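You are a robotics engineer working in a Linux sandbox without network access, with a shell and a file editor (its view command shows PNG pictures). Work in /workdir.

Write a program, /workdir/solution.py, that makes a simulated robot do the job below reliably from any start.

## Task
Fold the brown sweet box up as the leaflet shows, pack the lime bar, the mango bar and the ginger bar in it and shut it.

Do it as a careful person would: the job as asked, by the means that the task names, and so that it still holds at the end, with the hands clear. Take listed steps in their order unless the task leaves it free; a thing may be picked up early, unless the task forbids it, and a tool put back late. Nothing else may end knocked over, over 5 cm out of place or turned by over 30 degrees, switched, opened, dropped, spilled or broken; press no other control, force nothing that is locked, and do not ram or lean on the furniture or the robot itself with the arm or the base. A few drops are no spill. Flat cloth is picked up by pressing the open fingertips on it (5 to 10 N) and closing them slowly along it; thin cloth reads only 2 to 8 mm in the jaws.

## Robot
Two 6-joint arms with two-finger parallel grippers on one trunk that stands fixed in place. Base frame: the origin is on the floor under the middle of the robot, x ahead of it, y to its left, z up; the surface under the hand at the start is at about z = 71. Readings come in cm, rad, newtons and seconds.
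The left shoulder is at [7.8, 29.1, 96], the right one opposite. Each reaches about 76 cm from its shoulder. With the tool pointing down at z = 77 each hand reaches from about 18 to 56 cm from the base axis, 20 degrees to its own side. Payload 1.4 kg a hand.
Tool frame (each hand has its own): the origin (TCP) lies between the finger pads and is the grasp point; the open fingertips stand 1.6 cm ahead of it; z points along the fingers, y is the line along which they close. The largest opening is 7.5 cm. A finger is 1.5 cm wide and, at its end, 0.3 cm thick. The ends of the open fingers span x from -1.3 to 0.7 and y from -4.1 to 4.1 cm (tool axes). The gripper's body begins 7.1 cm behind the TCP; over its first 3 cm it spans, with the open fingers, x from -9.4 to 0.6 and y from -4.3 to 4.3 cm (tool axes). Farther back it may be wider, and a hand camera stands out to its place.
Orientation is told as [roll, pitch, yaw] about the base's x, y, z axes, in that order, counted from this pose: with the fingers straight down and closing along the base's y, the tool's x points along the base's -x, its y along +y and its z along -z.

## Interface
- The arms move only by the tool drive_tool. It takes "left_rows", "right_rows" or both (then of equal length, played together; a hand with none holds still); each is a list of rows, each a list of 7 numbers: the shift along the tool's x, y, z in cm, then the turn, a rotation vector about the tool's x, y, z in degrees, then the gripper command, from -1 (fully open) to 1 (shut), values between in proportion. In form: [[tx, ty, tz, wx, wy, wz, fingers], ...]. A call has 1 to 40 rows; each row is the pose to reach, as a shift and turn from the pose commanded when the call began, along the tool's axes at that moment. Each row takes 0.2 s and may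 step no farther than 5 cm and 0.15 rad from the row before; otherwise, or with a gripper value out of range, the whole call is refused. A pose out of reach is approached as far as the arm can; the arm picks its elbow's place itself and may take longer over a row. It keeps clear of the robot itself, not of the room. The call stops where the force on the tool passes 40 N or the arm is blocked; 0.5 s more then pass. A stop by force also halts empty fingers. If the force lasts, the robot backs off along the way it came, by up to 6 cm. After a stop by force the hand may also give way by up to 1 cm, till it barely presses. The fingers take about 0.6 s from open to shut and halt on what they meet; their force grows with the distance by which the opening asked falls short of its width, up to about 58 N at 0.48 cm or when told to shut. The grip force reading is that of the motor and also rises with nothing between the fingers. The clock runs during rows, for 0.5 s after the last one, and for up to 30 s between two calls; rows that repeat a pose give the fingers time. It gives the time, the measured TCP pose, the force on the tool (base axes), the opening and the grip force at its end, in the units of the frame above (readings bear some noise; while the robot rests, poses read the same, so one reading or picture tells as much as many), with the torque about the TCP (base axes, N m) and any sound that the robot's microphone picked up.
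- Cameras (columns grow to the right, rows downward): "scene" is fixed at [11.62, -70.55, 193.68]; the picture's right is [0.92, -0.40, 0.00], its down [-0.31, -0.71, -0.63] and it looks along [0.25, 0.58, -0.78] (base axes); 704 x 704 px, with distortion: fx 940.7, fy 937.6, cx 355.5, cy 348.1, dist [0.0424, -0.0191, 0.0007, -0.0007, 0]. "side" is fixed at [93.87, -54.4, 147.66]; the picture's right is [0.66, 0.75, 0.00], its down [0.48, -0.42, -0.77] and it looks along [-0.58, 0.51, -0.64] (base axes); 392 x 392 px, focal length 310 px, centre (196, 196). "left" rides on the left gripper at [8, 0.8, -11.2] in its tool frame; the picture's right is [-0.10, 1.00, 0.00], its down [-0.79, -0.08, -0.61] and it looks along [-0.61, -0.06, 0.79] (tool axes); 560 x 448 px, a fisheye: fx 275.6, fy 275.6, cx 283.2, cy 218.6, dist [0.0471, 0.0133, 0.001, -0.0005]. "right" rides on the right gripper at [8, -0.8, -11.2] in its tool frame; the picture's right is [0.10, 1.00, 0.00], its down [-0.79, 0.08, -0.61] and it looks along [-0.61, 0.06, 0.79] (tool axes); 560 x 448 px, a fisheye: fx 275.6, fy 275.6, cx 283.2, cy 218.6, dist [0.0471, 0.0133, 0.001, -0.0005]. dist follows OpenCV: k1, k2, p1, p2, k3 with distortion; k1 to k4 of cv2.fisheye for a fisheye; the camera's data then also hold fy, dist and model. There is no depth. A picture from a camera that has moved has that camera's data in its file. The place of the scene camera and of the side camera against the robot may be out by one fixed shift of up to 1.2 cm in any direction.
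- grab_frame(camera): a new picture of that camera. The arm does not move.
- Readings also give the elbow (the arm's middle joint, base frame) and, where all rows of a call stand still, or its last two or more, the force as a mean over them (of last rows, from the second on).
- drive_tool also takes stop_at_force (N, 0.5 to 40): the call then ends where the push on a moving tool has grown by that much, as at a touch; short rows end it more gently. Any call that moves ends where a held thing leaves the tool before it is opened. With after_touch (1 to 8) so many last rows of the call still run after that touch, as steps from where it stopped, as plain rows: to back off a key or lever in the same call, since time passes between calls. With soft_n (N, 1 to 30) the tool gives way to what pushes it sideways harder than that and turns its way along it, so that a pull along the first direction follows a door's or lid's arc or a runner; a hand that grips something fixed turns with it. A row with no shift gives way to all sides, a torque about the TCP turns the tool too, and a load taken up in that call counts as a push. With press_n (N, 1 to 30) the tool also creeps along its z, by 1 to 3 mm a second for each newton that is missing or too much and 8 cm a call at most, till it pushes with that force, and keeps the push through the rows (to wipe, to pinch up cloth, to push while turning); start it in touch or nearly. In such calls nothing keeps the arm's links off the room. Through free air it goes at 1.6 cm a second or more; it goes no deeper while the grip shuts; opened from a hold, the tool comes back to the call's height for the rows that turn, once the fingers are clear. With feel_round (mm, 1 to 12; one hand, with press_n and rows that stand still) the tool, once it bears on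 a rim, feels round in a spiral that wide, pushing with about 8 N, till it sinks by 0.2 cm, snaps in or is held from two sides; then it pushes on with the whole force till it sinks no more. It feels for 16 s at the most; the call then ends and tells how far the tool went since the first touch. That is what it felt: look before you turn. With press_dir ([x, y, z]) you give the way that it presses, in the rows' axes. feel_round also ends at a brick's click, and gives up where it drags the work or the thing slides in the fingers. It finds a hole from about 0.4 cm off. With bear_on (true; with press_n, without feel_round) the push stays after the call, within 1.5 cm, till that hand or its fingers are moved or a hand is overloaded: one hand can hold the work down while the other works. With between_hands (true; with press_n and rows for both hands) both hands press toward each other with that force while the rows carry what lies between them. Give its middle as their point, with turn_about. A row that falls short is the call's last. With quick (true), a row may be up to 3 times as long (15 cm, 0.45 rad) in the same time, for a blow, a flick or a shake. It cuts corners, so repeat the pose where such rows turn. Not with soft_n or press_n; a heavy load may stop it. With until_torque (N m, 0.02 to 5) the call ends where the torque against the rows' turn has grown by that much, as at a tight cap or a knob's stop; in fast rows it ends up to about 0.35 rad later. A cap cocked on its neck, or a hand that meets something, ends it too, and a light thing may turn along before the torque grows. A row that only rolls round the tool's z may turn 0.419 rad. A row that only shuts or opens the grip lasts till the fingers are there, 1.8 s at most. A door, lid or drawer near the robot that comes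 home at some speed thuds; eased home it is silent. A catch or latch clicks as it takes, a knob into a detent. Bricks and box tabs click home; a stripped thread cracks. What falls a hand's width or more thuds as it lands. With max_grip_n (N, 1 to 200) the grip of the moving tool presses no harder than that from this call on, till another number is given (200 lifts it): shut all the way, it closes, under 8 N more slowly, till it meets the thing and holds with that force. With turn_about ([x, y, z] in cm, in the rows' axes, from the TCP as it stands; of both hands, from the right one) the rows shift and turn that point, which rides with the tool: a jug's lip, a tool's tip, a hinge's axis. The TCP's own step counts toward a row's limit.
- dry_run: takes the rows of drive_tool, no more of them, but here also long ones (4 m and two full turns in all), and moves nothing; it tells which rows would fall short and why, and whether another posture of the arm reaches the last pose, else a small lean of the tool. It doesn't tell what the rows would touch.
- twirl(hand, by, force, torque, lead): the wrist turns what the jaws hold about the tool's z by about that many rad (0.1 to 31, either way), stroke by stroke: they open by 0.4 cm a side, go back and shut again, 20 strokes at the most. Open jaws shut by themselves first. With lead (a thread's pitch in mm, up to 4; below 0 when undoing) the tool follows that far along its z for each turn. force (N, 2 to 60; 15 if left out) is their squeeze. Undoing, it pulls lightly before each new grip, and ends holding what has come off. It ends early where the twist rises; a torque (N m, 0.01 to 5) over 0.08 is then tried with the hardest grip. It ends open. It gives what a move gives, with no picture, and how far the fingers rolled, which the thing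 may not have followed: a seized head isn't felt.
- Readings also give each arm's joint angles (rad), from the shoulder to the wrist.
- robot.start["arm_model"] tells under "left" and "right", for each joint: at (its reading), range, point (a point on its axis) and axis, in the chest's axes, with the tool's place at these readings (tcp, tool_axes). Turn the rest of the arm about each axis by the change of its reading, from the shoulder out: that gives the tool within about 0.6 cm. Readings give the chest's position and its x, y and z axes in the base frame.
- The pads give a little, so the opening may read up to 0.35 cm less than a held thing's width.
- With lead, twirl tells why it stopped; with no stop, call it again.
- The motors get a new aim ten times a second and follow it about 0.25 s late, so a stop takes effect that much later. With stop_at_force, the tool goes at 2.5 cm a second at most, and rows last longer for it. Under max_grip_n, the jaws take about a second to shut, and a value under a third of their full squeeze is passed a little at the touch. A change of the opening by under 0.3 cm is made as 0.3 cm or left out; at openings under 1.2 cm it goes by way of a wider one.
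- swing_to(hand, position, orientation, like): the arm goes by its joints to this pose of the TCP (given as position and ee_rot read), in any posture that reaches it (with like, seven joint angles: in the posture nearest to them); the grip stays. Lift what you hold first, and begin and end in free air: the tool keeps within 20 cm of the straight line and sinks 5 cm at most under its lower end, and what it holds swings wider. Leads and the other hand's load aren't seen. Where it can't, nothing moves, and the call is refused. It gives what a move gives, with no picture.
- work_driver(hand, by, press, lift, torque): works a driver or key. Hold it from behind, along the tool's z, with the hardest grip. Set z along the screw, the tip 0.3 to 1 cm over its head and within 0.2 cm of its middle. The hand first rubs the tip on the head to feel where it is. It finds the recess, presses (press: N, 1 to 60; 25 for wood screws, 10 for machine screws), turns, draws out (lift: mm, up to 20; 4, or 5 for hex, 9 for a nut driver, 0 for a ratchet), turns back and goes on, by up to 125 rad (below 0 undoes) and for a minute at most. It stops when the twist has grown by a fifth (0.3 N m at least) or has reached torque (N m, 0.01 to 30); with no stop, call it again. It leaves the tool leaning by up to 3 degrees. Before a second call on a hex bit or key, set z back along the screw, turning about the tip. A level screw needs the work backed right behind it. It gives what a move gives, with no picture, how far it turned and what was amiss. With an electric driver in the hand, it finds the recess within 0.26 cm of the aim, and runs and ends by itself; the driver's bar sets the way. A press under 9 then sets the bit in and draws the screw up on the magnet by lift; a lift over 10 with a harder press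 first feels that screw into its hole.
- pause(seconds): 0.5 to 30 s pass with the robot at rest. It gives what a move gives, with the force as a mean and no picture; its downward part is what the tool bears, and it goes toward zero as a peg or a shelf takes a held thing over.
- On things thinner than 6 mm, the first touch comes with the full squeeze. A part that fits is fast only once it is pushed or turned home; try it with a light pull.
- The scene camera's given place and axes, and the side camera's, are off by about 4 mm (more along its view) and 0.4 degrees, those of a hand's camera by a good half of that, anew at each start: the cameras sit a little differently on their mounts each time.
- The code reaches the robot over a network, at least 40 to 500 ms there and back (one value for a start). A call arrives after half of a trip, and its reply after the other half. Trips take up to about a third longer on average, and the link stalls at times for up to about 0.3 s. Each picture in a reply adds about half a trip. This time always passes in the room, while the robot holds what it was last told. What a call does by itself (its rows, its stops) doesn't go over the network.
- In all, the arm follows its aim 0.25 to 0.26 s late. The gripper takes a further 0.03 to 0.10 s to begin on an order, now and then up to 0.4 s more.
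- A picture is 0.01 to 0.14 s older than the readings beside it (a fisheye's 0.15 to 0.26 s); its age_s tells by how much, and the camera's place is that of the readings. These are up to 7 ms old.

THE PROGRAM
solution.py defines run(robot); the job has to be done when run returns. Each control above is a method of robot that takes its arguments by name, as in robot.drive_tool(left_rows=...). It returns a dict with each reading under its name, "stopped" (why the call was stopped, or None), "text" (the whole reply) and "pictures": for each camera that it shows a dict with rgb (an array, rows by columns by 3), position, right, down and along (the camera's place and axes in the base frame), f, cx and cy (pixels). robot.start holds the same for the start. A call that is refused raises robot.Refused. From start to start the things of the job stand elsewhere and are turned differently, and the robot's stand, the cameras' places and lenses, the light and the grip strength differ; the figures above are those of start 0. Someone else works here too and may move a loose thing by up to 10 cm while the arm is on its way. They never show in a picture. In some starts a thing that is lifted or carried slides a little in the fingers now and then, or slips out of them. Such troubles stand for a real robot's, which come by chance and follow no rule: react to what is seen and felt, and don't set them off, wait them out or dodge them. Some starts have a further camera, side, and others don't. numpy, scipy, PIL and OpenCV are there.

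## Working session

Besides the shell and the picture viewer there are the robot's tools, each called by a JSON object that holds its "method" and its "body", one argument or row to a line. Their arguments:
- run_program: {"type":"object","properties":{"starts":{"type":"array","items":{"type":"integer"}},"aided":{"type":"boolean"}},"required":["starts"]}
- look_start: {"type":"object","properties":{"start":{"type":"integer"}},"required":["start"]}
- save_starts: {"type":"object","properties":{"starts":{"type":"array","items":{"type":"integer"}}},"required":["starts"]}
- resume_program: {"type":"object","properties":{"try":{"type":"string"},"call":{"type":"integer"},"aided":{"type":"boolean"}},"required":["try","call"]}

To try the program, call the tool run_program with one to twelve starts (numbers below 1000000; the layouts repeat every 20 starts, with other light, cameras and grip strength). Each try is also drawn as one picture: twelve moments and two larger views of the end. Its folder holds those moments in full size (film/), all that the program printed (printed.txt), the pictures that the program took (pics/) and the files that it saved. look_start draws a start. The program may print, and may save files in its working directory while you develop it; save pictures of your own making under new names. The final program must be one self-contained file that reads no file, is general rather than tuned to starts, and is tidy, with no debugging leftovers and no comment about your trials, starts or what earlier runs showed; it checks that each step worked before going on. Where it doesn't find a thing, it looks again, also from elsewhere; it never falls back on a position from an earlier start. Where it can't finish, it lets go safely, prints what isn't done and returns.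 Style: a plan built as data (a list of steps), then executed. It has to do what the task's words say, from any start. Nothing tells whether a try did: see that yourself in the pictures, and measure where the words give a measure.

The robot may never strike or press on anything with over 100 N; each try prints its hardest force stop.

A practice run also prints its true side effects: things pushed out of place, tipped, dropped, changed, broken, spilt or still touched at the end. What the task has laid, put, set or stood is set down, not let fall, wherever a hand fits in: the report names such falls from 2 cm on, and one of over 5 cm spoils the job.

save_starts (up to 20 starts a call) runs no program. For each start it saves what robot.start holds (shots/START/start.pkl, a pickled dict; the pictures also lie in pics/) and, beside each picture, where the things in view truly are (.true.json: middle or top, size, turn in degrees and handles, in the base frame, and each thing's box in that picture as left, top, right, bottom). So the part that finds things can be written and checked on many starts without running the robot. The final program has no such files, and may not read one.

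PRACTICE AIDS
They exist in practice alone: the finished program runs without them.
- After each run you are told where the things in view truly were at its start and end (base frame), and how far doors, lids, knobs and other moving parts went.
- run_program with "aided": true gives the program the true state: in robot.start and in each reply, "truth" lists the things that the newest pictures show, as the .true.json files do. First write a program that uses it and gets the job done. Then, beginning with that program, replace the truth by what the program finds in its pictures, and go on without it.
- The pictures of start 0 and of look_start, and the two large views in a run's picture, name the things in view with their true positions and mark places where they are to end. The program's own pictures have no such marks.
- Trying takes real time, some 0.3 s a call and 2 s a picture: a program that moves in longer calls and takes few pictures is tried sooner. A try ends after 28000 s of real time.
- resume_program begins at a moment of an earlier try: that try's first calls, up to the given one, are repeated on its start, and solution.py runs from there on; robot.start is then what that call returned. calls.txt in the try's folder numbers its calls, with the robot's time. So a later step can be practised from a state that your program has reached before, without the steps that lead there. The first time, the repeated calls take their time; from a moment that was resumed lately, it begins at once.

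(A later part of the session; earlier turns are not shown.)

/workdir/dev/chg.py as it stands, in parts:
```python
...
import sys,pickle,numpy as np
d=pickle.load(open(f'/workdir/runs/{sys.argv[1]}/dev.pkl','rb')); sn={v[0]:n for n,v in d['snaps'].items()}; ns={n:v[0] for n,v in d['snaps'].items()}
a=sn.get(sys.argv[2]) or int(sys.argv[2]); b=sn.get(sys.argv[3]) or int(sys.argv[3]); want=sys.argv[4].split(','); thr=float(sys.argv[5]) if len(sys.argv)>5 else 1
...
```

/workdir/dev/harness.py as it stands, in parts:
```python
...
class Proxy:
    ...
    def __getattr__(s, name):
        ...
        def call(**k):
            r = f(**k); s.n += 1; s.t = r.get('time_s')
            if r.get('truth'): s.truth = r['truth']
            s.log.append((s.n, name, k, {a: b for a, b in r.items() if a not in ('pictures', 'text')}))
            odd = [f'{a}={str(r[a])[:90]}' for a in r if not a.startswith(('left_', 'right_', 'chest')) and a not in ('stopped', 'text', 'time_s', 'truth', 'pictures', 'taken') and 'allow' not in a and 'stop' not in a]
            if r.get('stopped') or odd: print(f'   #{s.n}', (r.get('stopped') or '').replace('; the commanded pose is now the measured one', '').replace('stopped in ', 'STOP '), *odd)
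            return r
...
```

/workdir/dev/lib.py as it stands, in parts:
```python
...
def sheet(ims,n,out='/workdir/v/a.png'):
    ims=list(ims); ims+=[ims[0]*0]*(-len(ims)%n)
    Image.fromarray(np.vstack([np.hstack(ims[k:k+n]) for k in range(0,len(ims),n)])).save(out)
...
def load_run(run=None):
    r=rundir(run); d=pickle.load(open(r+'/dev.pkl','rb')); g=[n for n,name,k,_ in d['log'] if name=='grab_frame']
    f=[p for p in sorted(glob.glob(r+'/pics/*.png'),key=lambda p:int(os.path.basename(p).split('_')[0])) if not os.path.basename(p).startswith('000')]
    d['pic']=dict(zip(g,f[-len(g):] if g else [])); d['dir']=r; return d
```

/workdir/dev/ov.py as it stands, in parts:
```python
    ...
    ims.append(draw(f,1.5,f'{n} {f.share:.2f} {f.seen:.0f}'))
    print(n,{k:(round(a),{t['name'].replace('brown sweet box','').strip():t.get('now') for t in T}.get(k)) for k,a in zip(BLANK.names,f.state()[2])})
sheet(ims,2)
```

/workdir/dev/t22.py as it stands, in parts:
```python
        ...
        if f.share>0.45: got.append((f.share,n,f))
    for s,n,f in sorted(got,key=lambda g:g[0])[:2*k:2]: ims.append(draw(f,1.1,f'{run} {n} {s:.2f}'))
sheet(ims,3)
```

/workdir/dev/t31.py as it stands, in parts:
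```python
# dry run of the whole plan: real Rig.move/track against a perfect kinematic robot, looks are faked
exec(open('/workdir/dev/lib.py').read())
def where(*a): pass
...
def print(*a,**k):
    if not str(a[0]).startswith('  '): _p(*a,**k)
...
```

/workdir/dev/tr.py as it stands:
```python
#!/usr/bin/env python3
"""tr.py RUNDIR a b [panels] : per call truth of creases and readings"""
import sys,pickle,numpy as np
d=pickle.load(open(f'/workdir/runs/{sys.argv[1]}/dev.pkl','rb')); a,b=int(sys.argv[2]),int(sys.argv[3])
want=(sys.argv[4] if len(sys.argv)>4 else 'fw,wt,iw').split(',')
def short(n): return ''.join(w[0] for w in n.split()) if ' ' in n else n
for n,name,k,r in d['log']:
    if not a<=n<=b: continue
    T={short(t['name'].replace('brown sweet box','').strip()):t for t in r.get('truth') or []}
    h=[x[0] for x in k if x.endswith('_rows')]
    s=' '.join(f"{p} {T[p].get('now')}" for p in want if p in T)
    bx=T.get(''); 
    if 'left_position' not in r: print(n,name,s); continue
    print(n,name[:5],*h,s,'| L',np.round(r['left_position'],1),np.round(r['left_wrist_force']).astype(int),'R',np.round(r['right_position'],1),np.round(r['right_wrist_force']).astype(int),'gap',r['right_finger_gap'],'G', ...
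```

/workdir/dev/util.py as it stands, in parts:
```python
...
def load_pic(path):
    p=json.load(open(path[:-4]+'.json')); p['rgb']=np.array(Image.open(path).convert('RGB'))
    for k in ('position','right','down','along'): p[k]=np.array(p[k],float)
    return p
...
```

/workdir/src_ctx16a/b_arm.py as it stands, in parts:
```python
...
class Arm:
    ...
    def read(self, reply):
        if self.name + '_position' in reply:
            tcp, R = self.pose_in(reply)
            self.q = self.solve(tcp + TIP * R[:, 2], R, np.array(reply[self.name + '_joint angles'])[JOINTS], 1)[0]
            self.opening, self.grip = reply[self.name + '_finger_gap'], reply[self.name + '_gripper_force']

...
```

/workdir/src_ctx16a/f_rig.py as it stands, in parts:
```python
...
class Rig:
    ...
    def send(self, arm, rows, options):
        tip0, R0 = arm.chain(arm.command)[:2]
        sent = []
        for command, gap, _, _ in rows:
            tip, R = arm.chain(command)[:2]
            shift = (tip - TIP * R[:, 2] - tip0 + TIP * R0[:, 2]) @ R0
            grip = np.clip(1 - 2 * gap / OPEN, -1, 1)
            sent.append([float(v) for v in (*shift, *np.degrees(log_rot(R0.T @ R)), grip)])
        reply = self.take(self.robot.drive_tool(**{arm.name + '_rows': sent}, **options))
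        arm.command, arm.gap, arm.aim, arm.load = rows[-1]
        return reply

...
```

```bash
cd /workdir && sed -i "s/and 'allow' not in a and 'stop' not in a\]/and 'allow' not in a and 'stop' not in a and 'head' not in a]/" dev/harness.py; for s in 15 17 7 16 5; do echo "#### $s"; awk '/^== shut/{f=1} f' runs/074_start$s/out.txt | grep -v "head pan" | sed -E "s/'//g; s/, (lbe|rbe|iw): [0-9.]+//g; s/(lbe|rbe|iw): [0-9.]+,? ?//g; s/ +/ /g" | awk '/pressed/{c++} c<1' | cut -c1-150 | head -27; done
```

```text
#### 15
== shut @1144 t=2206.5
 #1148 r 0.55/183 box 41.5 11.4 -14 err(-1.1 -0.2 -0.0 1 t0)
 #1152 l 0.62/100 box 41.5 11.4 -14 err(-1.1 -0.2 -0.0 1 t0)
 force [ 0.82 -1.93 -3.75] miss [ 0.23 -0.03 -1.38] #1156 true {lid: 46.9, bw: 90.5}
 #1159 r 0.66/109 box 41.5 11.3 -15 err(-1.1 -0.3 0.0 0 t0) lbe 84/90 rbe 82/90 bw 89/90 lid 49/47
 force [-0.18 0.41 -0.82] miss [-0.13 0.02 -0.01] #1161 true {lf: 65.2}
 force [ 0.84 -0.97 -1.47] miss [0.07 0.02 0.02] #1165 true {}
 force [-0.6 0.14 -0.23] miss [-0.04 -0. 0.22] #1168 true {lf: 74.3}
 force [ 0.73 -0.94 -1.47] miss [ 0.03 0.14 -0.09] #1170 true {lf: 74.3}
 force [-0.57 -0.22 -0.91] miss [-0.02 -0.13 -0.05] #1173 true {lf: 82.8}
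 force [ 1.34 -1.65 -2.57] miss [ 0.09 0.08 -0.11] #1175 true {lf: 82.7}
 force [-0.36 1.29 -2.22] miss [ 0. -0.06 -0.11] #1178 true {lf: 90.3}
 force [ 1.47 -2.4 -2.76] miss [ 0.09 0.18 -0.08] #1179 true {lf: 90.3}
 force [-0.07 1.72 -2.22] miss [ 0.01 -0.15 -0.13] #1182 true {lf: 103.0}
 force [ 1.6 -2.29 -2.93] miss [ 0.08 0.14 -0.06] #1183 true {lf: 103.0}
 force [-0.06 2.04 -1.37] miss [ 0.01 -0.17 -0.05] #1184 true {lf: 103.7, lid: 56.0}
 force [ 1.54 -5.53 -5.63] miss [-0.04 0.38 -0.79] #1188 true {lf: 83.4}
 force [-0.08 2.36 -0.23] miss [-0. -0.7 -0.32] #1190 true {}
 force [ 1.51 -5.97 -5.67] miss [-0.03 0.4 -1.49] #1192 true {}
 force [ 0.09 2.34 -0.12] miss [ 0. -0.78 -0.59] #1194 true {}
 force [ 1.37 -5.57 -5.88] miss [-0.18 0.79 -2.15] #1197 true {lid: 44.2}
 force [0.05 2.33 0.01] miss [-0.14 -0.9 -0.83] #1199 true {lid: 44.1}
 force [ 1.4 -5.46 -5.93] miss [-0.21 0.78 -2.69] #1200 true {lid: 43.5}
 force [ 1.78 -5.28 -8.36] miss [-0.25 0.7 -3.01] #1202 true {lid: 43.1}
 #1208 r 0.61/89 box 41.3 10.3 -14 err(-1.1 -0.2 0.0 -0 t0) lbe 84/88 bw 85~3/67 lid 82~6/40 lf 94~5/49
 #1210 r 0.58/154 box 41.3 10.3 -14 err(-1.1 -0.2 0.1 -0 t0) lbe 84/88 bw 88/67 lid 5~2/40 lf 78/49
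 #1215 r NOT SEEN 0.34/165 box 41.3 10.3 -14 err(-1.1 -0.2 0.1 -0 t0) rbe 82/86 bw 88/49
#### 17
== shut @1165 t=2384.6
 #1169 r 0.64/214 box 43.4 11.0 -10 err(0.7 1.1 -0.4 1 t0) iw 102/98
 #1174 l 0.80/77 box 43.5 11.0 -10 err(0.8 1.0 -0.4 1 t0) iw 102/98
 force [-0.37 -0.05 -1.99] miss [-0. 0.18 0.11] #1178 true {bw: 90.5, lid: 62.4}
 #1181 r 0.53/74 box 43.5 11.0 -10 err(0.8 1.0 -0.3 1 t0) lbe 86/90 iw 102/98 bw 89/90 lid 64/62
 force [ 0.17 -0.77 -0.23] miss [ 0.02 -0.17 -0.02] #1184 true {lf: 67.0}
 force [-0.22 0.58 1.19] miss [-0.01 -0.04 0.09] #1188 true {lf: 66.6}
 force [ 0.25 -0.11 -0.52] miss [ 0.11 -0.07 0.17] #1189 true {lf: 73.8}
 force [-0.21 -0.41 0.99] miss [-0.02 0.03 -0.07] #1190 true {lf: 74.0}
 force [ 0.41 0.94 -0.82] miss [ 0.11 -0.18 -0.06] #1191 true {lf: 86.5}
 force [-0.23 -1.33 0.83] miss [-0.02 0.05 -0.07] #1192 true {lf: 86.6}
 force [ 0.05 1.73 -0.53] miss [-0.02 -0.38 -0.13] #1194 true {lf: 102.7}
 force [-0.25 -2.22 0.67] miss [-0.02 0.06 -0.08] #1195 true {lf: 102.7}
 force [-0.11 2.33 -0.28] miss [-0.04 -0.28 -0.11] #1197 true {lf: 110.4}
 force [-0.28 -2.43 0.51] miss [-0.03 0.06 -0.08] #1198 true {lf: 110.4}
 force [ 0.07 2.33 -0.2 ] miss [ 0.06 -0.34 -0.21] #1200 true {lf: 110.4}
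 force [ 0.32 -3.37 -2.54] miss [-0.05 0.05 -0.21] #1203 true {lf: 111.9}
 force [0.18 2.38 0.11] miss [ 0.1 -0.4 -0.22] #1204 true {lf: 111.3}
 force [ 0.85 -4.94 -6.13] miss [-0.08 0.12 -0.42] #1208 true {lf: 112.0}
 force [0.24 2.41 0.47] miss [ 0.08 -0.41 -0.21] #1209 true {lf: 112.2}
 force [ 0.62 -4.93 -6.2 ] miss [-0.12 0.18 -0.38] #1211 true {lf: 112.8}
 force [0.3 2.44 0.81] miss [ 0.1 -0.43 -0.22] #1212 true {lf: 113.7}
 force [ 0.51 -4.85 -6.25] miss [-0.15 0.14 -0.39] #1213 true {lf: 113.7}
 force [ 0.71 -5.3 -8.64] miss [-0.19 0.08 -0.7 ] #1216 true {lf: 113.7, lid: 67.9}
 #1222 r 0.59/90 box 43.6 10.9 -10 err(0.8 1.0 -0.3 1 t0) iw 102/98 bw 85~3/66 lid 82~6/48 lf 94~5/67
 #1224 r 0.54/163 box 43.6 10.9 -11 err(0.8 1.0 -0.3 0 t0) iw 102/98 bw 80/66 lid 30~2/48 lf 94~5/67
 #1229 r NOT SEEN 0.46/159 box 43.6 10.9 -11 err(0.8 1.0 -0.3 0 t0) iw 102/98 bw 80/50 lf 94~5
#### 7
== shut @1134 t=2191.6
 #1138 r 0.68/207 box 41.8 9.6 -14 err(-0.5 0.3 0.3 1 t0)
 #1142 l 0.65/92 box 41.9 9.6 -14 err(-0.4 0.3 0.4 1 t0)
 force [-0.33 0.36 -0.82] miss [0.16 0.15 0.15] #1147 true {bw: 90.5, lid: 60.1}
 #1150 r 0.51/110 box 41.7 9.1 -14 err(-0.5 0.3 0.3 0 t0) lbe 85/90 rbe 84/90 bw 89/90 lid 62/60
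 force [-0.39 -0.04 0.02] miss [-0.21 -0.01 0.13] #1152 true {}
 force [-0.42 0.18 1.09] miss [0.14 0.01 0.17] #1155 true {}
 force [-0.73 0.54 -0.23] miss [-0.18 -0.04 0.12] #1156 true {lf: 73.4}
 force [-0.36 -0.62 1.34] miss [0.16 0.06 0.14] #1157 true {lf: 73.9}
 force [-1.02 1.38 -0.16] miss [-0.17 -0.11 0.04] #1158 true {lf: 84.2}
 force [-0.19 -1.47 1.29] miss [0.2 0.11 0.09] #1159 true {lf: 84.8}
 force [-1.19 2.39 0.17] miss [-0.12 -0.19 -0.09] #1160 true {lf: 95.1}
 force [ 0. -2.28 1.2 ] miss [0.2 0.13 0.04] #1161 true {lf: 95.3}
 force [-0.2 2.39 -0.15] miss [ 0.05 -0.24 -0.05] #1164 true {lf: 106.9}
 force [ 0.8 -2.26 0.42] miss [ 0.11 0.13 -0.11] #1168 true {lf: 106.5, lid: 57.8}
 force [-0.02 2.36 -0.13] miss [ 0.02 -0.24 -0.15] #1170 true {lf: 107.0, lid: 57.8}
 force [ 1.01 -2.14 -1.07] miss [-0.07 0.12 -0.2 ] #1172 true {lf: 107.4}
 force [0. 2.38 0.08] miss [-0.03 -0.21 -0.08] #1174 true {lf: 100.4}
 force [ 1.68 -4.06 -5.78] miss [-0.16 0.12 -0.42] #1178 true {lf: 100.0}
 force [-0.11 2.43 0.52] miss [-0.1 -0.18 -0.11] #1179 true {lf: 100.9}
 force [ 0.7 -4.51 -6.2 ] miss [-0.24 0.16 -0.41] #1183 true {lf: 100.9}
 force [-0.14 2.41 0.71] miss [-0.09 -0.26 -0.25] #1184 true {lf: 102.9}
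 force [ 0.59 -4.49 -6.26] miss [-0.25 0.18 -0.49] #1185 true {lf: 102.9}
 force [ 1.15 -5.16 -8.59] miss [-0.25 0.13 -0.77] #1188 true {lf: 102.3}
 #1194 r 0.67/98 box 41.7 8.8 -13 err(-0.4 0.2 0.4 -0 t0) bw 85~3/67 lid 82~6/48 lf 94~5/52
 #1196 r 0.59/165 box 41.7 8.9 -13 err(-0.4 0.3 0.4 -0 t0) bw 86/66 lid 18/48 lf 94~5/52
 #1201 r NOT SEEN WIDE 0.52/168 box 41.7 8.9 -13 err(-0.4 0.3 0.4 -0 t0) bw 86/50 lf 94~5
#### 16
== shut @1053 t=1983.3
 #1057 r 0.65/213 box 42.8 10.8 -13 err(0.4 0.2 -0.1 -1 t0)
 #1059 left hand out of reach, approached as far as the arm can=row 7 (row 7: joint 4 at its end (1 is at the shoulder); short by 0.8 cm and 0.0 rad)
 #1062 l 0.70/93 box 42.8 10.8 -13 err(0.4 0.1 -0.1 -1 t0)
 force [ 0.6 -1.99 -3.82] miss [-0.09 -0.08 -1.6 ] #1066 true {lid: 46.4, bw: 90.5}
 #1069 r 0.52/149 box 42.9 10.7 -13 err(0.5 0.1 -0.1 -1 t0) lbe 84/90 rbe 84/90 bw 89/90 lid 48/46
 force [ 0.36 0.59 -1.2 ] miss [ 0.21 -0.03 -0.13] #1071 true {lf: 66.2}
 force [-0.14 -0.18 -0.61] miss [ 0.07 0.06 -0.06] #1075 true {}
 force [ 0.7 0.3 -0.71] miss [-0.03 -0.05 0.05] #1079 true {lf: 78.5}
 force [ 0.17 -0.7 -1.29] miss [-0.03 0.09 -0.1 ] #1081 true {lf: 78.5}
 force [ 0.55 0.82 -1.83] miss [-0.11 -0.04 0.03] #1084 true {lf: 83.5}
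 force [ 0.08 -0.66 -1.39] miss [ 0.03 0.16 -0.07] #1086 true {lf: 83.5}
 force [ 0.53 1.82 -2.78] miss [-0.03 -0.16 -0.12] #1089 true {lf: 93.6, lid: 53.2}
 force [ 0.3 -1.22 -2.05] miss [ 0.05 0.19 -0.13] #1091 true {lf: 92.5, lid: 54.1, bw: 85.0}
 force [ 0.39 1.69 -2.59] miss [-0.07 -0.17 -0.14] #1095 true {lf: 103.0, lid: 55.3, bw: 84.0}
 force [ 0.48 -1.51 -2.45] miss [ 0.05 0.08 -0.11] #1096 true {lf: 102.6, lid: 55.5, bw: 83.8}
 force [ 0.38 2.58 -2.63] miss [-0.09 -0.01 -0.23] #1097 true {lf: 99.0, lid: 62.3, bw: 83.4}
 force [ 1.18 -5.41 -5.77] miss [ 0.01 0.54 -1.08] #1101 true {lf: 102.9}
 force [-0.04 2.22 -0.79] miss [ 0.01 -0.14 0.07] #1103 true {}
 force [-0.3 -2.54 -5.24] miss [-0.3 0.72 -0.71] #1107 true {lf: 53.0, lid: 54.3}
 force [ 0.25 2.79 -0.54] miss [ 0.16 0.03 -0.07] #1108 true {lid: 58.3}
 force [ 0.3 -4.1 -6.15] miss [-0.31 0.57 -1.02] #1112 true {lid: 59.7, bw: 84.6}
 force [ 0.95 3.71 -0.97] miss [ 0.19 -0.05 0.01] #1114 true {lf: 66.3, bw: 84.0, lid: 63.9}
 force [ 0.54 -4.54 -6.27] miss [-0.34 0.52 -1.14] #1117 true {lf: 66.2, bw: 84.1, lid: 64.0}
 force [ 0.86 -4.48 -8.8 ] miss [-0.4 0.49 -1.42] #1119 true {bw: 83.2, lid: 66.4}
 #1125 r 0.57/135 box 43.0 9.6 -11 err(0.4 0.0 -0.1 -0 t0) bw 85/63 lid 97/46 lf 94~5/51
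 #1130 r 0.62/147 box 42.9 9.7 -11 err(0.3 0.1 -0.0 -0 t0) bw 85/50 lid 97/38 lf 94~5
#### 5
== shut @1091 t=2070.6
 #1096 r 0.64/232 box 42.2 10.7 -14 err(-0.0 -0.3 -0.1 0 t0) lfe 89/-61
 #1101 l 0.66/86 box 42.2 10.7 -14 err(0.0 -0.3 -0.1 0 t0) lfe 89/-61
 force [ 0.65 -1.91 -3.84] miss [-0.17 -0.02 -1.61] #1105 true {lid: 46.4, bw: 90.9}
 #1108 r 0.58/91 box 41.9 10.5 -14 err(-0.3 -0.4 -0.1 0 t0) lbe 82/94 rbe 90/99 bw 89/91 lid 63~6/46
 force [-0.46 -0.68 0.14] miss [-0.04 0.02 0.1 ] #1111 true {lid: 46.3}
 force [ 1.13 -3.18 -5.63] miss [-0.51 -0.06 -1.64] #1113 true {lid: 46.1}
 force [-0.28 -0.98 0.61] miss [ 0.03 -0.06 0.09] #1115 true {lid: 46.0}
 force [ 1.12 -4.09 -5.66] miss [-0.51 0.03 -1.66] #1116 true {lid: 46.3}
 force [-0.27 -0.02 -0.2 ] miss [ 0.06 -0.02 0.18] #1119 true {lid: 46.2}
 force [ 1.11 -4.97 -5.7 ] miss [-0.52 0.13 -1.7 ] #1120 true {lid: 46.2}
 force [-0.24 1.52 -0.78] miss [-0.14 -0.6 -0.34] #1122 true {lid: 46.2}
 force [ 0.59 -4.43 -6.08] miss [-0.6 0.91 -1.7 ] #1125 true {lid: 44.7}
 force [-0.21 2.28 -0.52] miss [-0.17 -0.53 -0.37] #1128 true {lf: 66.6, lid: 44.5}
 force [ 0.57 -4.74 -6.08] miss [-0.62 0.92 -1.71] #1129 true {lf: 66.6, lid: 44.5}
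 force [-0.18 2.32 -0.32] miss [-0.13 -0.74 -0.54] #1131 true {lid: 44.5}
 force [ 0.68 -4.91 -6.12] miss [-0.66 0.93 -1.99] #1133 true {lid: 43.9}
 force [-0.12 2.33 -0.19] miss [-0.13 -0.84 -0.75] #1134 true {lid: 43.9}
 force [ 0.84 -5.12 -6.12] miss [-0.66 0.93 -2.26] #1136 true {lid: 43.8}
 force [-0.12 2.36 0.2 ] miss [-0.19 -0.92 -0.7 ] #1139 true {lid: 43.8}
 force [ 0.92 -5.17 -6.12] miss [-0.65 0.93 -2.5 ] #1140 true {lid: 43.7}
 force [-0.06 2.33 -0.01] miss [-0.2 -0.98 -0.88] #1142 true {lid: 43.7}
 force [ 1.01 -5.29 -6.09] miss [-0.69 0.89 -2.8 ] #1144 true {lid: 42.4}
 force [ 1.34 -5.11 -8.56] miss [-0.74 0.81 -3.16] #1146 true {lid: 41.7}
 #1152 r NOT SEEN WIDE 0.60/105 box 41.9 10.5 -14 err(-0.2 1.5 -0.1 2 t0) lfe 89/-61 lbe 82/86 bw 85~3/67 lid 82~6/37 lf 94~5/51
 #1154 r NOT SEEN WIDE 0.63/111 box 41.9 10.5 -14 err(-0.2 1.5 -0.1 2 t0) lfe 89/-61 lbe 82/86 bw 85~3/67 lid 82~40/37 lf 94~5/51
 #1158 r NOT SEEN WIDE 0.54/71 box 41.9 10.5 -14 err(-0.2 1.5 -0.1 2 t0) lfe 89/-61 lid 82~6/30 lf 94~5
```

```bash
cd /workdir && cat > dev/tt.py <<'E'
#!/usr/bin/env python3
"""tt.py RUNDIR a b panels : compact truth per drive call, with box pose and tilt"""
import sys,pickle,numpy as np
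d=pickle.load(open(f'/workdir/runs/{sys.argv[1]}/dev.pkl','rb')); a,b=int(sys.argv[2]),int(sys.argv[3])
want=sys.argv[4].split(','); last=None; step=int(sys.argv[5]) if len(sys.argv)>5 else 1; i=0
def short(n): return ''.join(w[0] for w in n.split()) if ' ' in n else n
for n,name,k,r in d['log']:
    if not a<=n<=b or name!='drive_tool': continue
    T={short(t['name'].replace('brown sweet box','').strip()):t for t in r.get('truth') or []}
    h=[x[0] for x in k if x.endswith('_rows')]
    s=' '.join(f"{p} {T[p].get('now'):.0f}" if 'now' in T[p] else f"{p} {np.round(T[p]['centre'],1).tolist()}" for p in want if p in T); bx=T.get('')
    s+=bx and f" box {bx['centre'][0]:.1f} {bx['centre'][1]:.1f} {bx['centre'][2]:.1f} {bx['yaw']} t{bx.get('tilt')}" or ''
    i+=1
    if s!=last and i%step==0: print(n,*h,s,(r.get('stopped') or '')[:40])
    last=s
E
for a in "10 1070 1120" "17 1174 1220" "7 1142 1190" "8 1010 1054"; do set -- $a; echo "## $1"; python3 dev/tt.py 074_start$1 $2 $3 bw,lid,lf,llw,rlw,ls,rs,lbe,rbe 3; done
```

```text
## 10
1078 r bw 90 lid 58 lf 62 llw 95 ls 89 lbe 90 rbe 90 box 41.1 10.8 73.1 -14.0 t0 
1087 r bw 87 lid 64 lf 87 llw 95 lbe 89 rbe 89 box 41.1 10.8 73.1 -14.0 t0 
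1090 r bw 86 lid 65 lf 90 llw 95 lbe 89 rbe 89 box 41.1 10.8 73.1 -14.0 t0 
1105 r bw 84 lid 70 lf 105 llw 95 lbe 89 rbe 89 box 41.2 10.8 73.1 -14.0 t0 
1108 r bw 84 lid 71 lf 104 llw 95 lbe 89 rbe 89 box 41.2 10.9 73.1 -14.0 t0 
1111 l bw 85 lid 72 lf 102 llw 95 lbe 89 rbe 89 box 41.2 10.9 73.1 -14.0 t0 
1117 l bw 85 lid 73 lf 101 llw 95 lbe 89 rbe 89 box 41.3 10.8 73.1 -14.0 t0 
1120 r bw 86 lid 80 lf 53 llw 95 ls 89 lbe 89 rbe 89 box 41.3 10.8 73.1 -14.0 t0 
## 17
1182 r bw 90 lid 63 lf 62 llw 95 rlw 99 ls 90 lbe 90 rbe 90 box 42.7 10.0 73.1 -11.0 t0 
1185 l bw 90 lid 65 lf 66 llw 95 lbe 90 rbe 90 box 42.7 10.0 73.1 -11.0 t0 
1188 l bw 90 lid 64 lf 67 llw 95 lbe 90 rbe 90 box 42.7 10.0 73.1 -11.0 t0 
1191 r bw 89 lid 66 lf 86 llw 95 lbe 90 rbe 90 box 42.7 10.0 73.1 -11.0 t0 
1197 r bw 89 lid 63 lf 110 llw 95 lbe 90 rbe 90 box 42.7 10.0 73.1 -11.0 t0 
1200 r bw 89 lid 63 lf 110 llw 95 lbe 90 rbe 90 box 42.7 10.0 73.1 -11.0 t0 
1203 l bw 90 lid 63 lf 112 llw 95 lbe 90 rbe 90 box 42.7 10.0 73.1 -11.0 t0 
1209 r bw 90 lid 65 lf 112 llw 95 lbe 90 rbe 90 box 42.7 10.0 73.1 -11.0 t0 
1212 r bw 90 lid 68 lf 114 llw 95 lbe 90 rbe 90 box 42.7 9.9 73.1 -11.0 t0 
1215 l bw 90 lid 68 lf 114 llw 95 lbe 90 rbe 90 box 42.8 9.9 73.1 -11.0 t0 
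1218 r bw 90 lid 74 lf 67 llw 95 ls 90 lbe 90 rbe 90 box 42.8 9.9 73.1 -11.0 t0 
## 7
1148 r bw 90 lid 60 lf 64 llw 94 rlw 103 ls 89 lbe 90 rbe 90 box 42.2 8.8 73.1 -14.0 t0 
1153 l bw 90 lid 60 lf 64 llw 94 ls 89 lbe 90 rbe 90 box 42.1 8.8 73.1 -14.0 t0 
1156 r bw 90 lid 60 lf 73 llw 94 ls 89 lbe 90 rbe 90 box 42.1 8.8 73.1 -14.0 t0 
1159 l bw 90 lid 60 lf 85 llw 94 lbe 90 rbe 90 box 42.1 8.7 73.1 -14.0 t0 
1162 r bw 90 lid 59 lf 109 llw 94 ls 89 lbe 90 rbe 90 box 42.1 8.7 73.1 -14.0 t0 
1168 l bw 90 lid 58 lf 106 llw 94 lbe 90 rbe 90 box 42.1 8.7 73.1 -14.0 t0 
1171 l bw 90 lid 59 lf 107 llw 94 lbe 90 rbe 90 box 42.1 8.7 73.1 -14.0 t0 
1174 r bw 90 lid 59 lf 100 llw 94 lbe 90 rbe 90 box 42.1 8.7 73.1 -14.0 t0 
## 8
1013 l bw 90 lid 57 lf 64 llw 93 lbe 90 rbe 90 box 42.1 10.4 73.1 -14.0 t0 
1027 r bw 90 lid 59 lf 100 llw 93 lbe 90 rbe 90 box 42.1 10.4 73.1 -14.0 t0 
1036 l bw 90 lid 60 lf 107 llw 93 lbe 90 rbe 90 box 42.1 10.4 73.1 -14.0 t0 
1039 l bw 90 lid 64 lf 107 llw 93 lbe 90 rbe 90 box 42.1 10.4 73.1 -14.0 t0 
1048 l bw 86 lid 74 lf 102 llw 93 lbe 89 rbe 89 box 42.0 10.4 73.1 -14.0 t0 
1054 r bw 87 lid 86 lf 91 llw 93 ls 89 lbe 89 rbe 89 box 42.0 10.7 73.1 -13.0 t0 
```

```bash
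cd /workdir && for a in "15 1150 1204" "16 1060 1120" "5 1100 1130" "1 1318 1362"; do set -- $a; echo "## $1"; python3 dev/tt.py 074_start$1 $2 $3 bw,lid,lf,llw,rlw,ls,rs,lbe,rbe 4; done; ls runs/074_start10 runs/074_start10/film
```

```text
## 15
1161 r bw 90 lid 47 lf 65 llw 94 rlw 93 ls 90 lbe 90 rbe 90 box 42.6 11.5 73.1 -15.0 t0 
1181 r bw 87 lid 52 lf 102 llw 94 rlw 93 ls 90 lbe 89 rbe 89 box 42.6 11.5 73.1 -15.0 t0 
1185 l bw 88 lid 52 lf 106 llw 94 lbe 90 rbe 89 box 42.6 11.5 73.1 -15.0 t0 
1189 r bw 91 lid 47 lf 62 llw 94 lbe 90 rbe 90 box 42.6 11.5 73.1 -15.0 t0 
1201 l bw 91 lid 43 lf 62 llw 94 lbe 90 rbe 90 box 42.5 10.7 73.1 -15.0 t0 
## 16
1071 r bw 90 lid 46 lf 66 llw 94 rlw 92 ls 89 lbe 90 rbe 90 box 42.4 10.6 73.1 -12.0 t0 
1075 l bw 90 lid 47 lf 64 llw 94 rlw 92 ls 89 lbe 90 rbe 90 box 42.4 10.5 73.1 -12.0 t0 
1079 r bw 89 lid 49 lf 78 llw 94 rlw 92 ls 89 lbe 90 rbe 90 box 42.4 10.5 73.1 -12.0 t0 
1083 r bw 87 lid 52 lf 84 llw 94 rlw 92 ls 89 lbe 89 rbe 89 box 42.4 10.5 73.1 -12.0 t0 
1087 r bw 86 lid 52 lf 92 llw 94 rlw 92 ls 89 lbe 89 rbe 89 box 42.4 10.5 73.1 -12.0 t0 
1091 l bw 85 lid 54 lf 92 llw 94 rlw 92 ls 89 lbe 89 rbe 89 box 42.4 10.5 73.1 -12.0 t0 
1095 r bw 84 lid 55 lf 103 llw 94 rlw 92 ls 89 lbe 89 rbe 89 box 42.4 10.6 73.1 -12.0 t0 
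1099 l bw 90 lid 47 lf 108 llw 94 lbe 90 rbe 90 box 42.4 10.5 73.1 -12.0 t0 
1107 l bw 88 lid 54 lf 53 llw 94 lbe 89 rbe 89 box 42.5 9.6 73.1 -11.0 t0 
1111 l bw 85 lid 60 lf 56 llw 94 lbe 89 rbe 89 box 42.5 9.6 73.1 -11.0 t0 
## 5
1105 l bw 91 lid 46 lf 63 llw 94 ls 85 lbe 94 rbe 99 box 42.2 10.9 73.1 -14.0 t0 
1123 l bw 91 lid 45 lf 63 llw 94 rlw 92 lbe 95 rbe 102 box 41.9 9.7 73.1 -16.0 t0 
1127 r bw 91 lid 44 lf 67 llw 94 rlw 92 lbe 94 rbe 101 box 41.9 9.7 73.1 -16.0 t0 
## 1
1322 l bw 90 lid 61 lf 59 llw 97 lbe 90 rbe 90 box 44.5 10.7 73.1 -14.0 t0 
1328 l bw 90 lid 62 lf 59 llw 97 ls 89 lbe 90 rbe 90 box 44.5 10.7 73.1 -14.0 t0 
1332 l bw 90 lid 63 lf 64 llw 97 ls 89 lbe 90 rbe 90 box 44.4 10.6 73.1 -14.0 t0 
1340 r bw 88 lid 63 lf 92 llw 97 lbe 89 rbe 89 box 44.4 10.6 73.1 -14.0 t0 
1344 r bw 88 lid 64 lf 99 llw 97 lbe 89 rbe 89 box 44.4 10.6 73.1 -13.0 t0 
1348 l bw 87 lid 64 lf 98 llw 97 lbe 89 rbe 89 box 44.4 10.6 73.1 -13.0 t0 
1352 l bw 87 lid 67 lf 98 llw 97 lbe 89 rbe 89 box 44.4 10.6 73.1 -13.0 t0 
1360 l bw 86 lid 82 lf 92 llw 97 lbe 89 rbe 89 box 44.3 10.7 73.1 -13.0 t0 
runs/074_start10:
calls.txt
dev.pkl
film
film.png
out.txt
pics
printed.txt
solution.py

runs/074_start10/film:
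00_0s.png
01_53s.png
02_128s.png
03_211s.png
04_336s.png
05_521s.png
06_798s.png
07_983s.png
08_1211s.png
09_1495s.png
10_2043s.png
11_2341s.png
```

```bash
cd /workdir && python3 - <<'E'
exec(open('/workdir/dev/lib.py').read())
ims=[]
for run,n in (('074_start15',1159),('074_start16',1069),('074_start8',1017),('074_start15',1152),('074_start16',1062),('074_start8',1010)):
    d=load_run(run); p=load_pic(d['pic'][n]); im=p['rgb'].copy(); cv2.putText(im,f'{run} {n}',(4,18),0,0.6,(255,255,0),2); ims.append(im)
sheet(ims,3)
E
```

```text
(no output)
```

View /workdir/v/a.png

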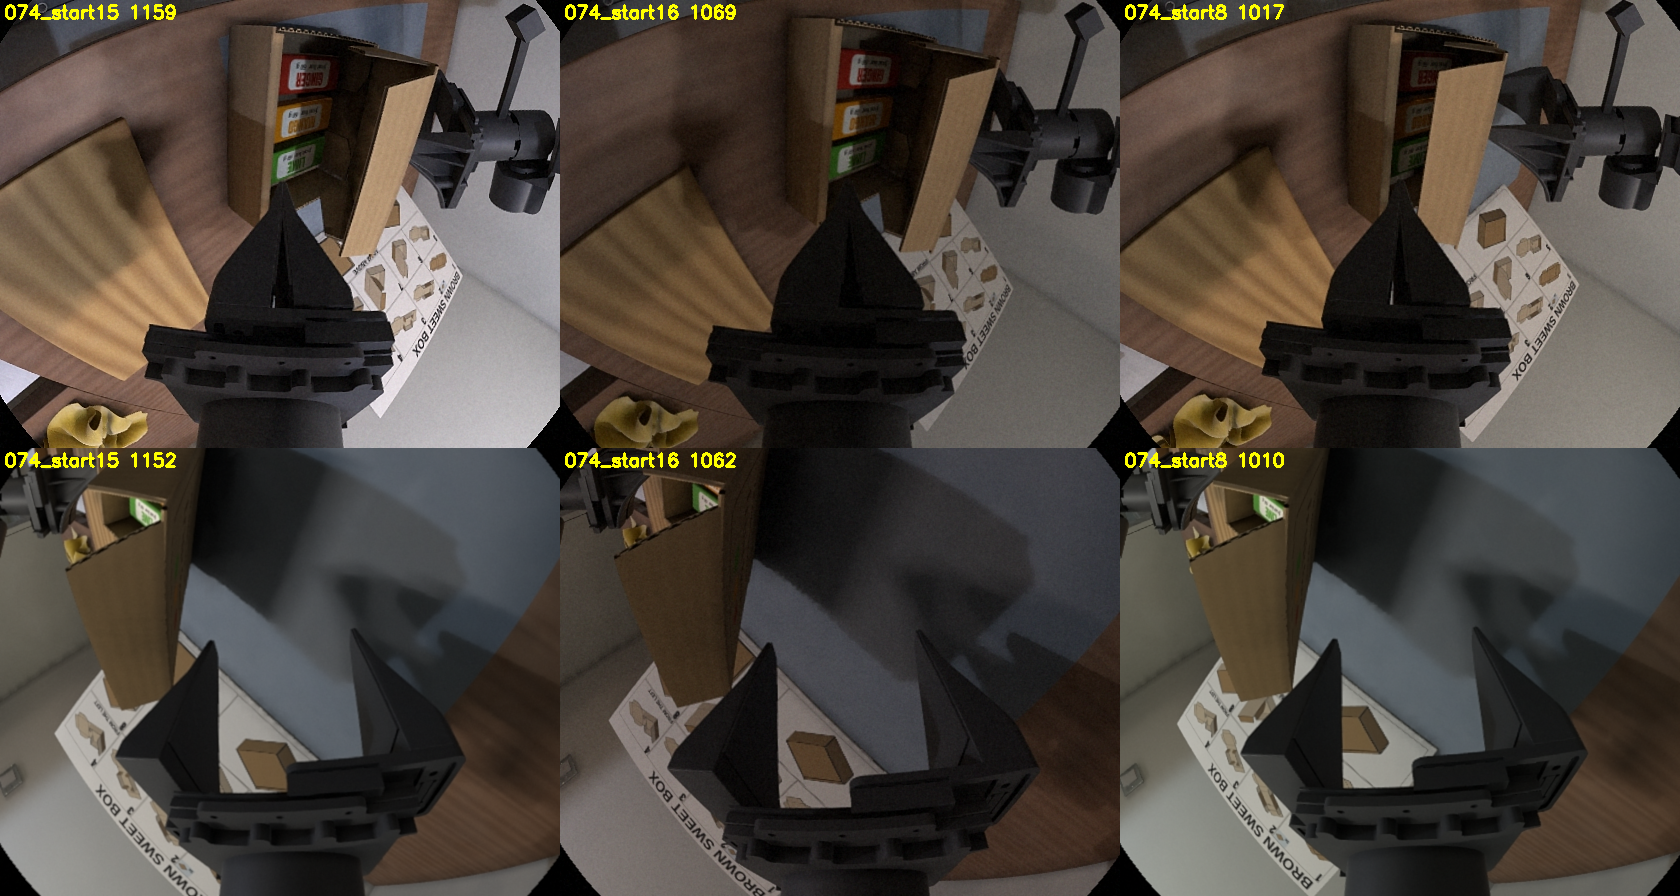

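```bash
cd /workdir && python3 - <<'E'
exec(open('/workdir/dev/lib.py').read())
ims=[]
for run,n in (('074_start15',1159),('074_start16',1069),('074_start8',1017)):
    d=load_run(run); p=load_pic(d['pic'][n]); im=p['rgb'][10:280,250:520].astype(np.float32); im=(255*(im/255)**0.55).astype(np.uint8); im=cv2.resize(im,None,fx=2.2,fy=2.2,interpolation=cv2.INTER_CUBIC); cv2.putText(im,f'{run} {n}',(4,18),0,0.6,(255,255,0),2); ims.append(im)
sheet(ims,3)
E
for a in "15 1150 1160" "16 1060 1070" "8 1008 1018"; do set -- $a; python3 dev/tr.py 074_start$1 $2 $3 bw,lid | cut -c1-190; done
```

```text
1150 drive l lid 0.2 | L [46.8 38.  82.2] [-1 -1  0] R [40.5  3.4 78.1] [-1 -1  1] gap 0.0 G 26.7   ([42.6, 11.6, 73.1], -15.0)
1151 pause lid 0.2 | L [46.8 38.  82.2] [-1 -1  2] R [40.5  3.4 78.1] [-1 -1  0] gap 0.0 G 27.2   ([42.6, 11.6, 73.1], -15.0)
1152 grab_frame lid 0.2
1153 drive l lid 0.2 | L [46.1 36.4 81.2] [2 1 0] R [40.5  3.4 78.1] [-1  0  1] gap 0.0 G 27.1   ([42.6, 11.6, 73.1], -15.0)
1154 drive l bw 90.5 lid 47.4 | L [41.8 17.4 81.4] [-1  4 11] R [40.5  3.4 78.1] [-1 -1  1] gap 0.0 G 27.3   ([42.6, 11.6, 73.1], -15.0)
1155 drive l bw 90.5 lid 47.4 | L [41.8 17.4 81.4] [-2  4 12] R [40.5  3.4 78.1] [-1 -1  0] gap 0.0 G 27.0   ([42.6, 11.6, 73.1], -15.0)
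1156 drive l bw 90.5 lid 46.9 | L [41.8 17.4 81.4] [-1  3 12] R [40.5  3.4 78.1] [ 0 -1  1] gap 0.0 G 27.1   ([42.6, 11.6, 73.1], -15.0)
1157 drive r bw 90.5 lid 46.9 | L [41.8 17.4 81.4] [-2  4 12] R [39.7  0.2 84.6] [-1  0 -1] gap 0.0 G 27.1   ([42.6, 11.6, 73.1], -15.0)
1158 pause bw 90.5 lid 46.8 | L [41.8 17.4 81.4] [-1  5 12] R [39.7  0.2 84.6] [-1  0 -1] gap 0.0 G 27.4   ([42.6, 11.6, 73.1], -15.0)
1159 grab_frame bw 90.5 lid 46.8
1160 drive r bw 90.5 lid 46.8 | L [41.8 17.4 81.4] [-2  4 12] R [41.1  5.4 89.2] [2 0 0] gap 0.0 G 27.4   ([42.6, 11.5, 73.1], -15.0)
1060 drive l lid 0.4 | L [46.6 35.9 83. ] [-1 -1  1] R [40.7  3.2 78.2] [-1 -2  0] gap 0.0 G 32.5   ([42.4, 10.7, 73.1], -12.0)
1061 pause lid 0.4 | L [46.6 35.9 83. ] [-1 -1  0] R [40.7  3.2 78.2] [-1 -2  1] gap 0.0 G 32.9   ([42.4, 10.7, 73.1], -12.0)
1062 grab_frame lid 0.4
1063 drive l lid 0.4 | L [45.9 34.2 82.1] [ 2  1 -1] R [40.7  3.2 78.2] [-1 -1  0] gap 0.0 G 32.8   ([42.4, 10.7, 73.1], -12.0)
1064 drive l bw 90.5 lid 46.6 | L [42.  16.7 80.9] [-2  4 12] R [40.7  3.2 78.2] [-1  0  1] gap 0.0 G 32.9   ([42.4, 10.7, 73.1], -12.0)
1065 drive l bw 90.5 lid 46.6 | L [42.  16.7 80.9] [-1  4 12] R [40.7  3.2 78.2] [-2 -1  0] gap 0.0 G 33.0   ([42.4, 10.7, 73.1], -12.0)
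1066 drive l bw 90.5 lid 46.4 | L [42.  16.7 80.9] [-3  5 13] R [40.7  3.2 78.2] [-1 -2  0] gap 0.0 G 32.4   ([42.4, 10.7, 73.1], -12.0)
1067 drive r bw 90.5 lid 46.3 | L [42.  16.7 80.9] [-3  5 12] R [40.2 -0.  84.6] [ 0  0 -1] gap 0.0 G 33.0   ([42.4, 10.7, 73.1], -12.0)
1068 pause bw 90.5 lid 46.3 | L [42.  16.7 80.9] [-2  4 14] R [40.2 -0.  84.6] [0 0 0] gap 0.0 G 32.9   ([42.4, 10.6, 73.1], -12.0)
1069 grab_frame bw 90.5 lid 46.3
1070 drive r bw 90.5 lid 46.3 | L [42.1 16.7 80.9] [-3  4 13] R [41.2  5.5 89.3] [2 0 1] gap 0.0 G 33.1   ([42.4, 10.6, 73.1], -12.0)
1008 drive l lid 0.5 | L [46.4 36.5 82.6] [ 0 -1  0] R [39.8  2.8 78.3] [0 0 0] gap 0.0 G 42.5   ([42.2, 10.8, 73.1], -14.0)
1009 pause lid 0.5 | L [46.4 36.5 82.6] [0 0 0] R [39.8  2.8 78.3] [0 0 0] gap 0.0 G 42.8   ([42.2, 10.8, 73.1], -14.0)
1010 grab_frame lid 0.5
1011 drive l lid 0.5 | L [46.  34.6 81.8] [2 1 0] R [39.8  2.8 78.3] [-1 -1  0] gap 0.0 G 42.0   ([42.2, 10.8, 73.1], -14.0)
1012 drive l bw 90.5 lid 56.0 | L [41.5 16.4 79.6] [0 1 3] R [39.7  2.8 78.3] [ 0 -1  0] gap 0.0 G 42.6   ([42.1, 10.4, 73.1], -14.0)
1013 drive l bw 90.5 lid 56.6 | L [41.4 16.4 79.6] [1 0 1] R [39.7  2.8 78.3] [0 0 0] gap 0.0 G 42.0   ([42.1, 10.4, 73.1], -14.0)
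1014 drive l bw 90.5 lid 59.6 | L [41.5 16.4 79.3] [ 0 -1  2] R [39.7  2.8 78.3] [0 1 1] gap 0.0 G 42.1   ([42.1, 10.4, 73.1], -14.0)
1015 drive r bw 90.5 lid 59.6 | L [41.5 16.4 79.3] [1 1 2] R [39.  -0.6 84.8] [ 0  0 -1] gap 0.0 G 42.2   ([42.1, 10.4, 73.1], -14.0)
1016 pause bw 90.5 lid 59.6 | L [41.5 16.4 79.3] [1 0 2] R [39.  -0.6 84.8] [1 0 0] gap 0.0 G 42.7   ([42.1, 10.4, 73.1], -14.0)
1017 grab_frame bw 90.5 lid 59.6
1018 drive r bw 90.5 lid 59.7 | L [41.4 16.4 79.3] [0 1 2] R [39.7  2.9 86.2] [0 0 0] gap 0.0 G 42.3   ([42.1, 10.4, 73.1], -14.0)
```

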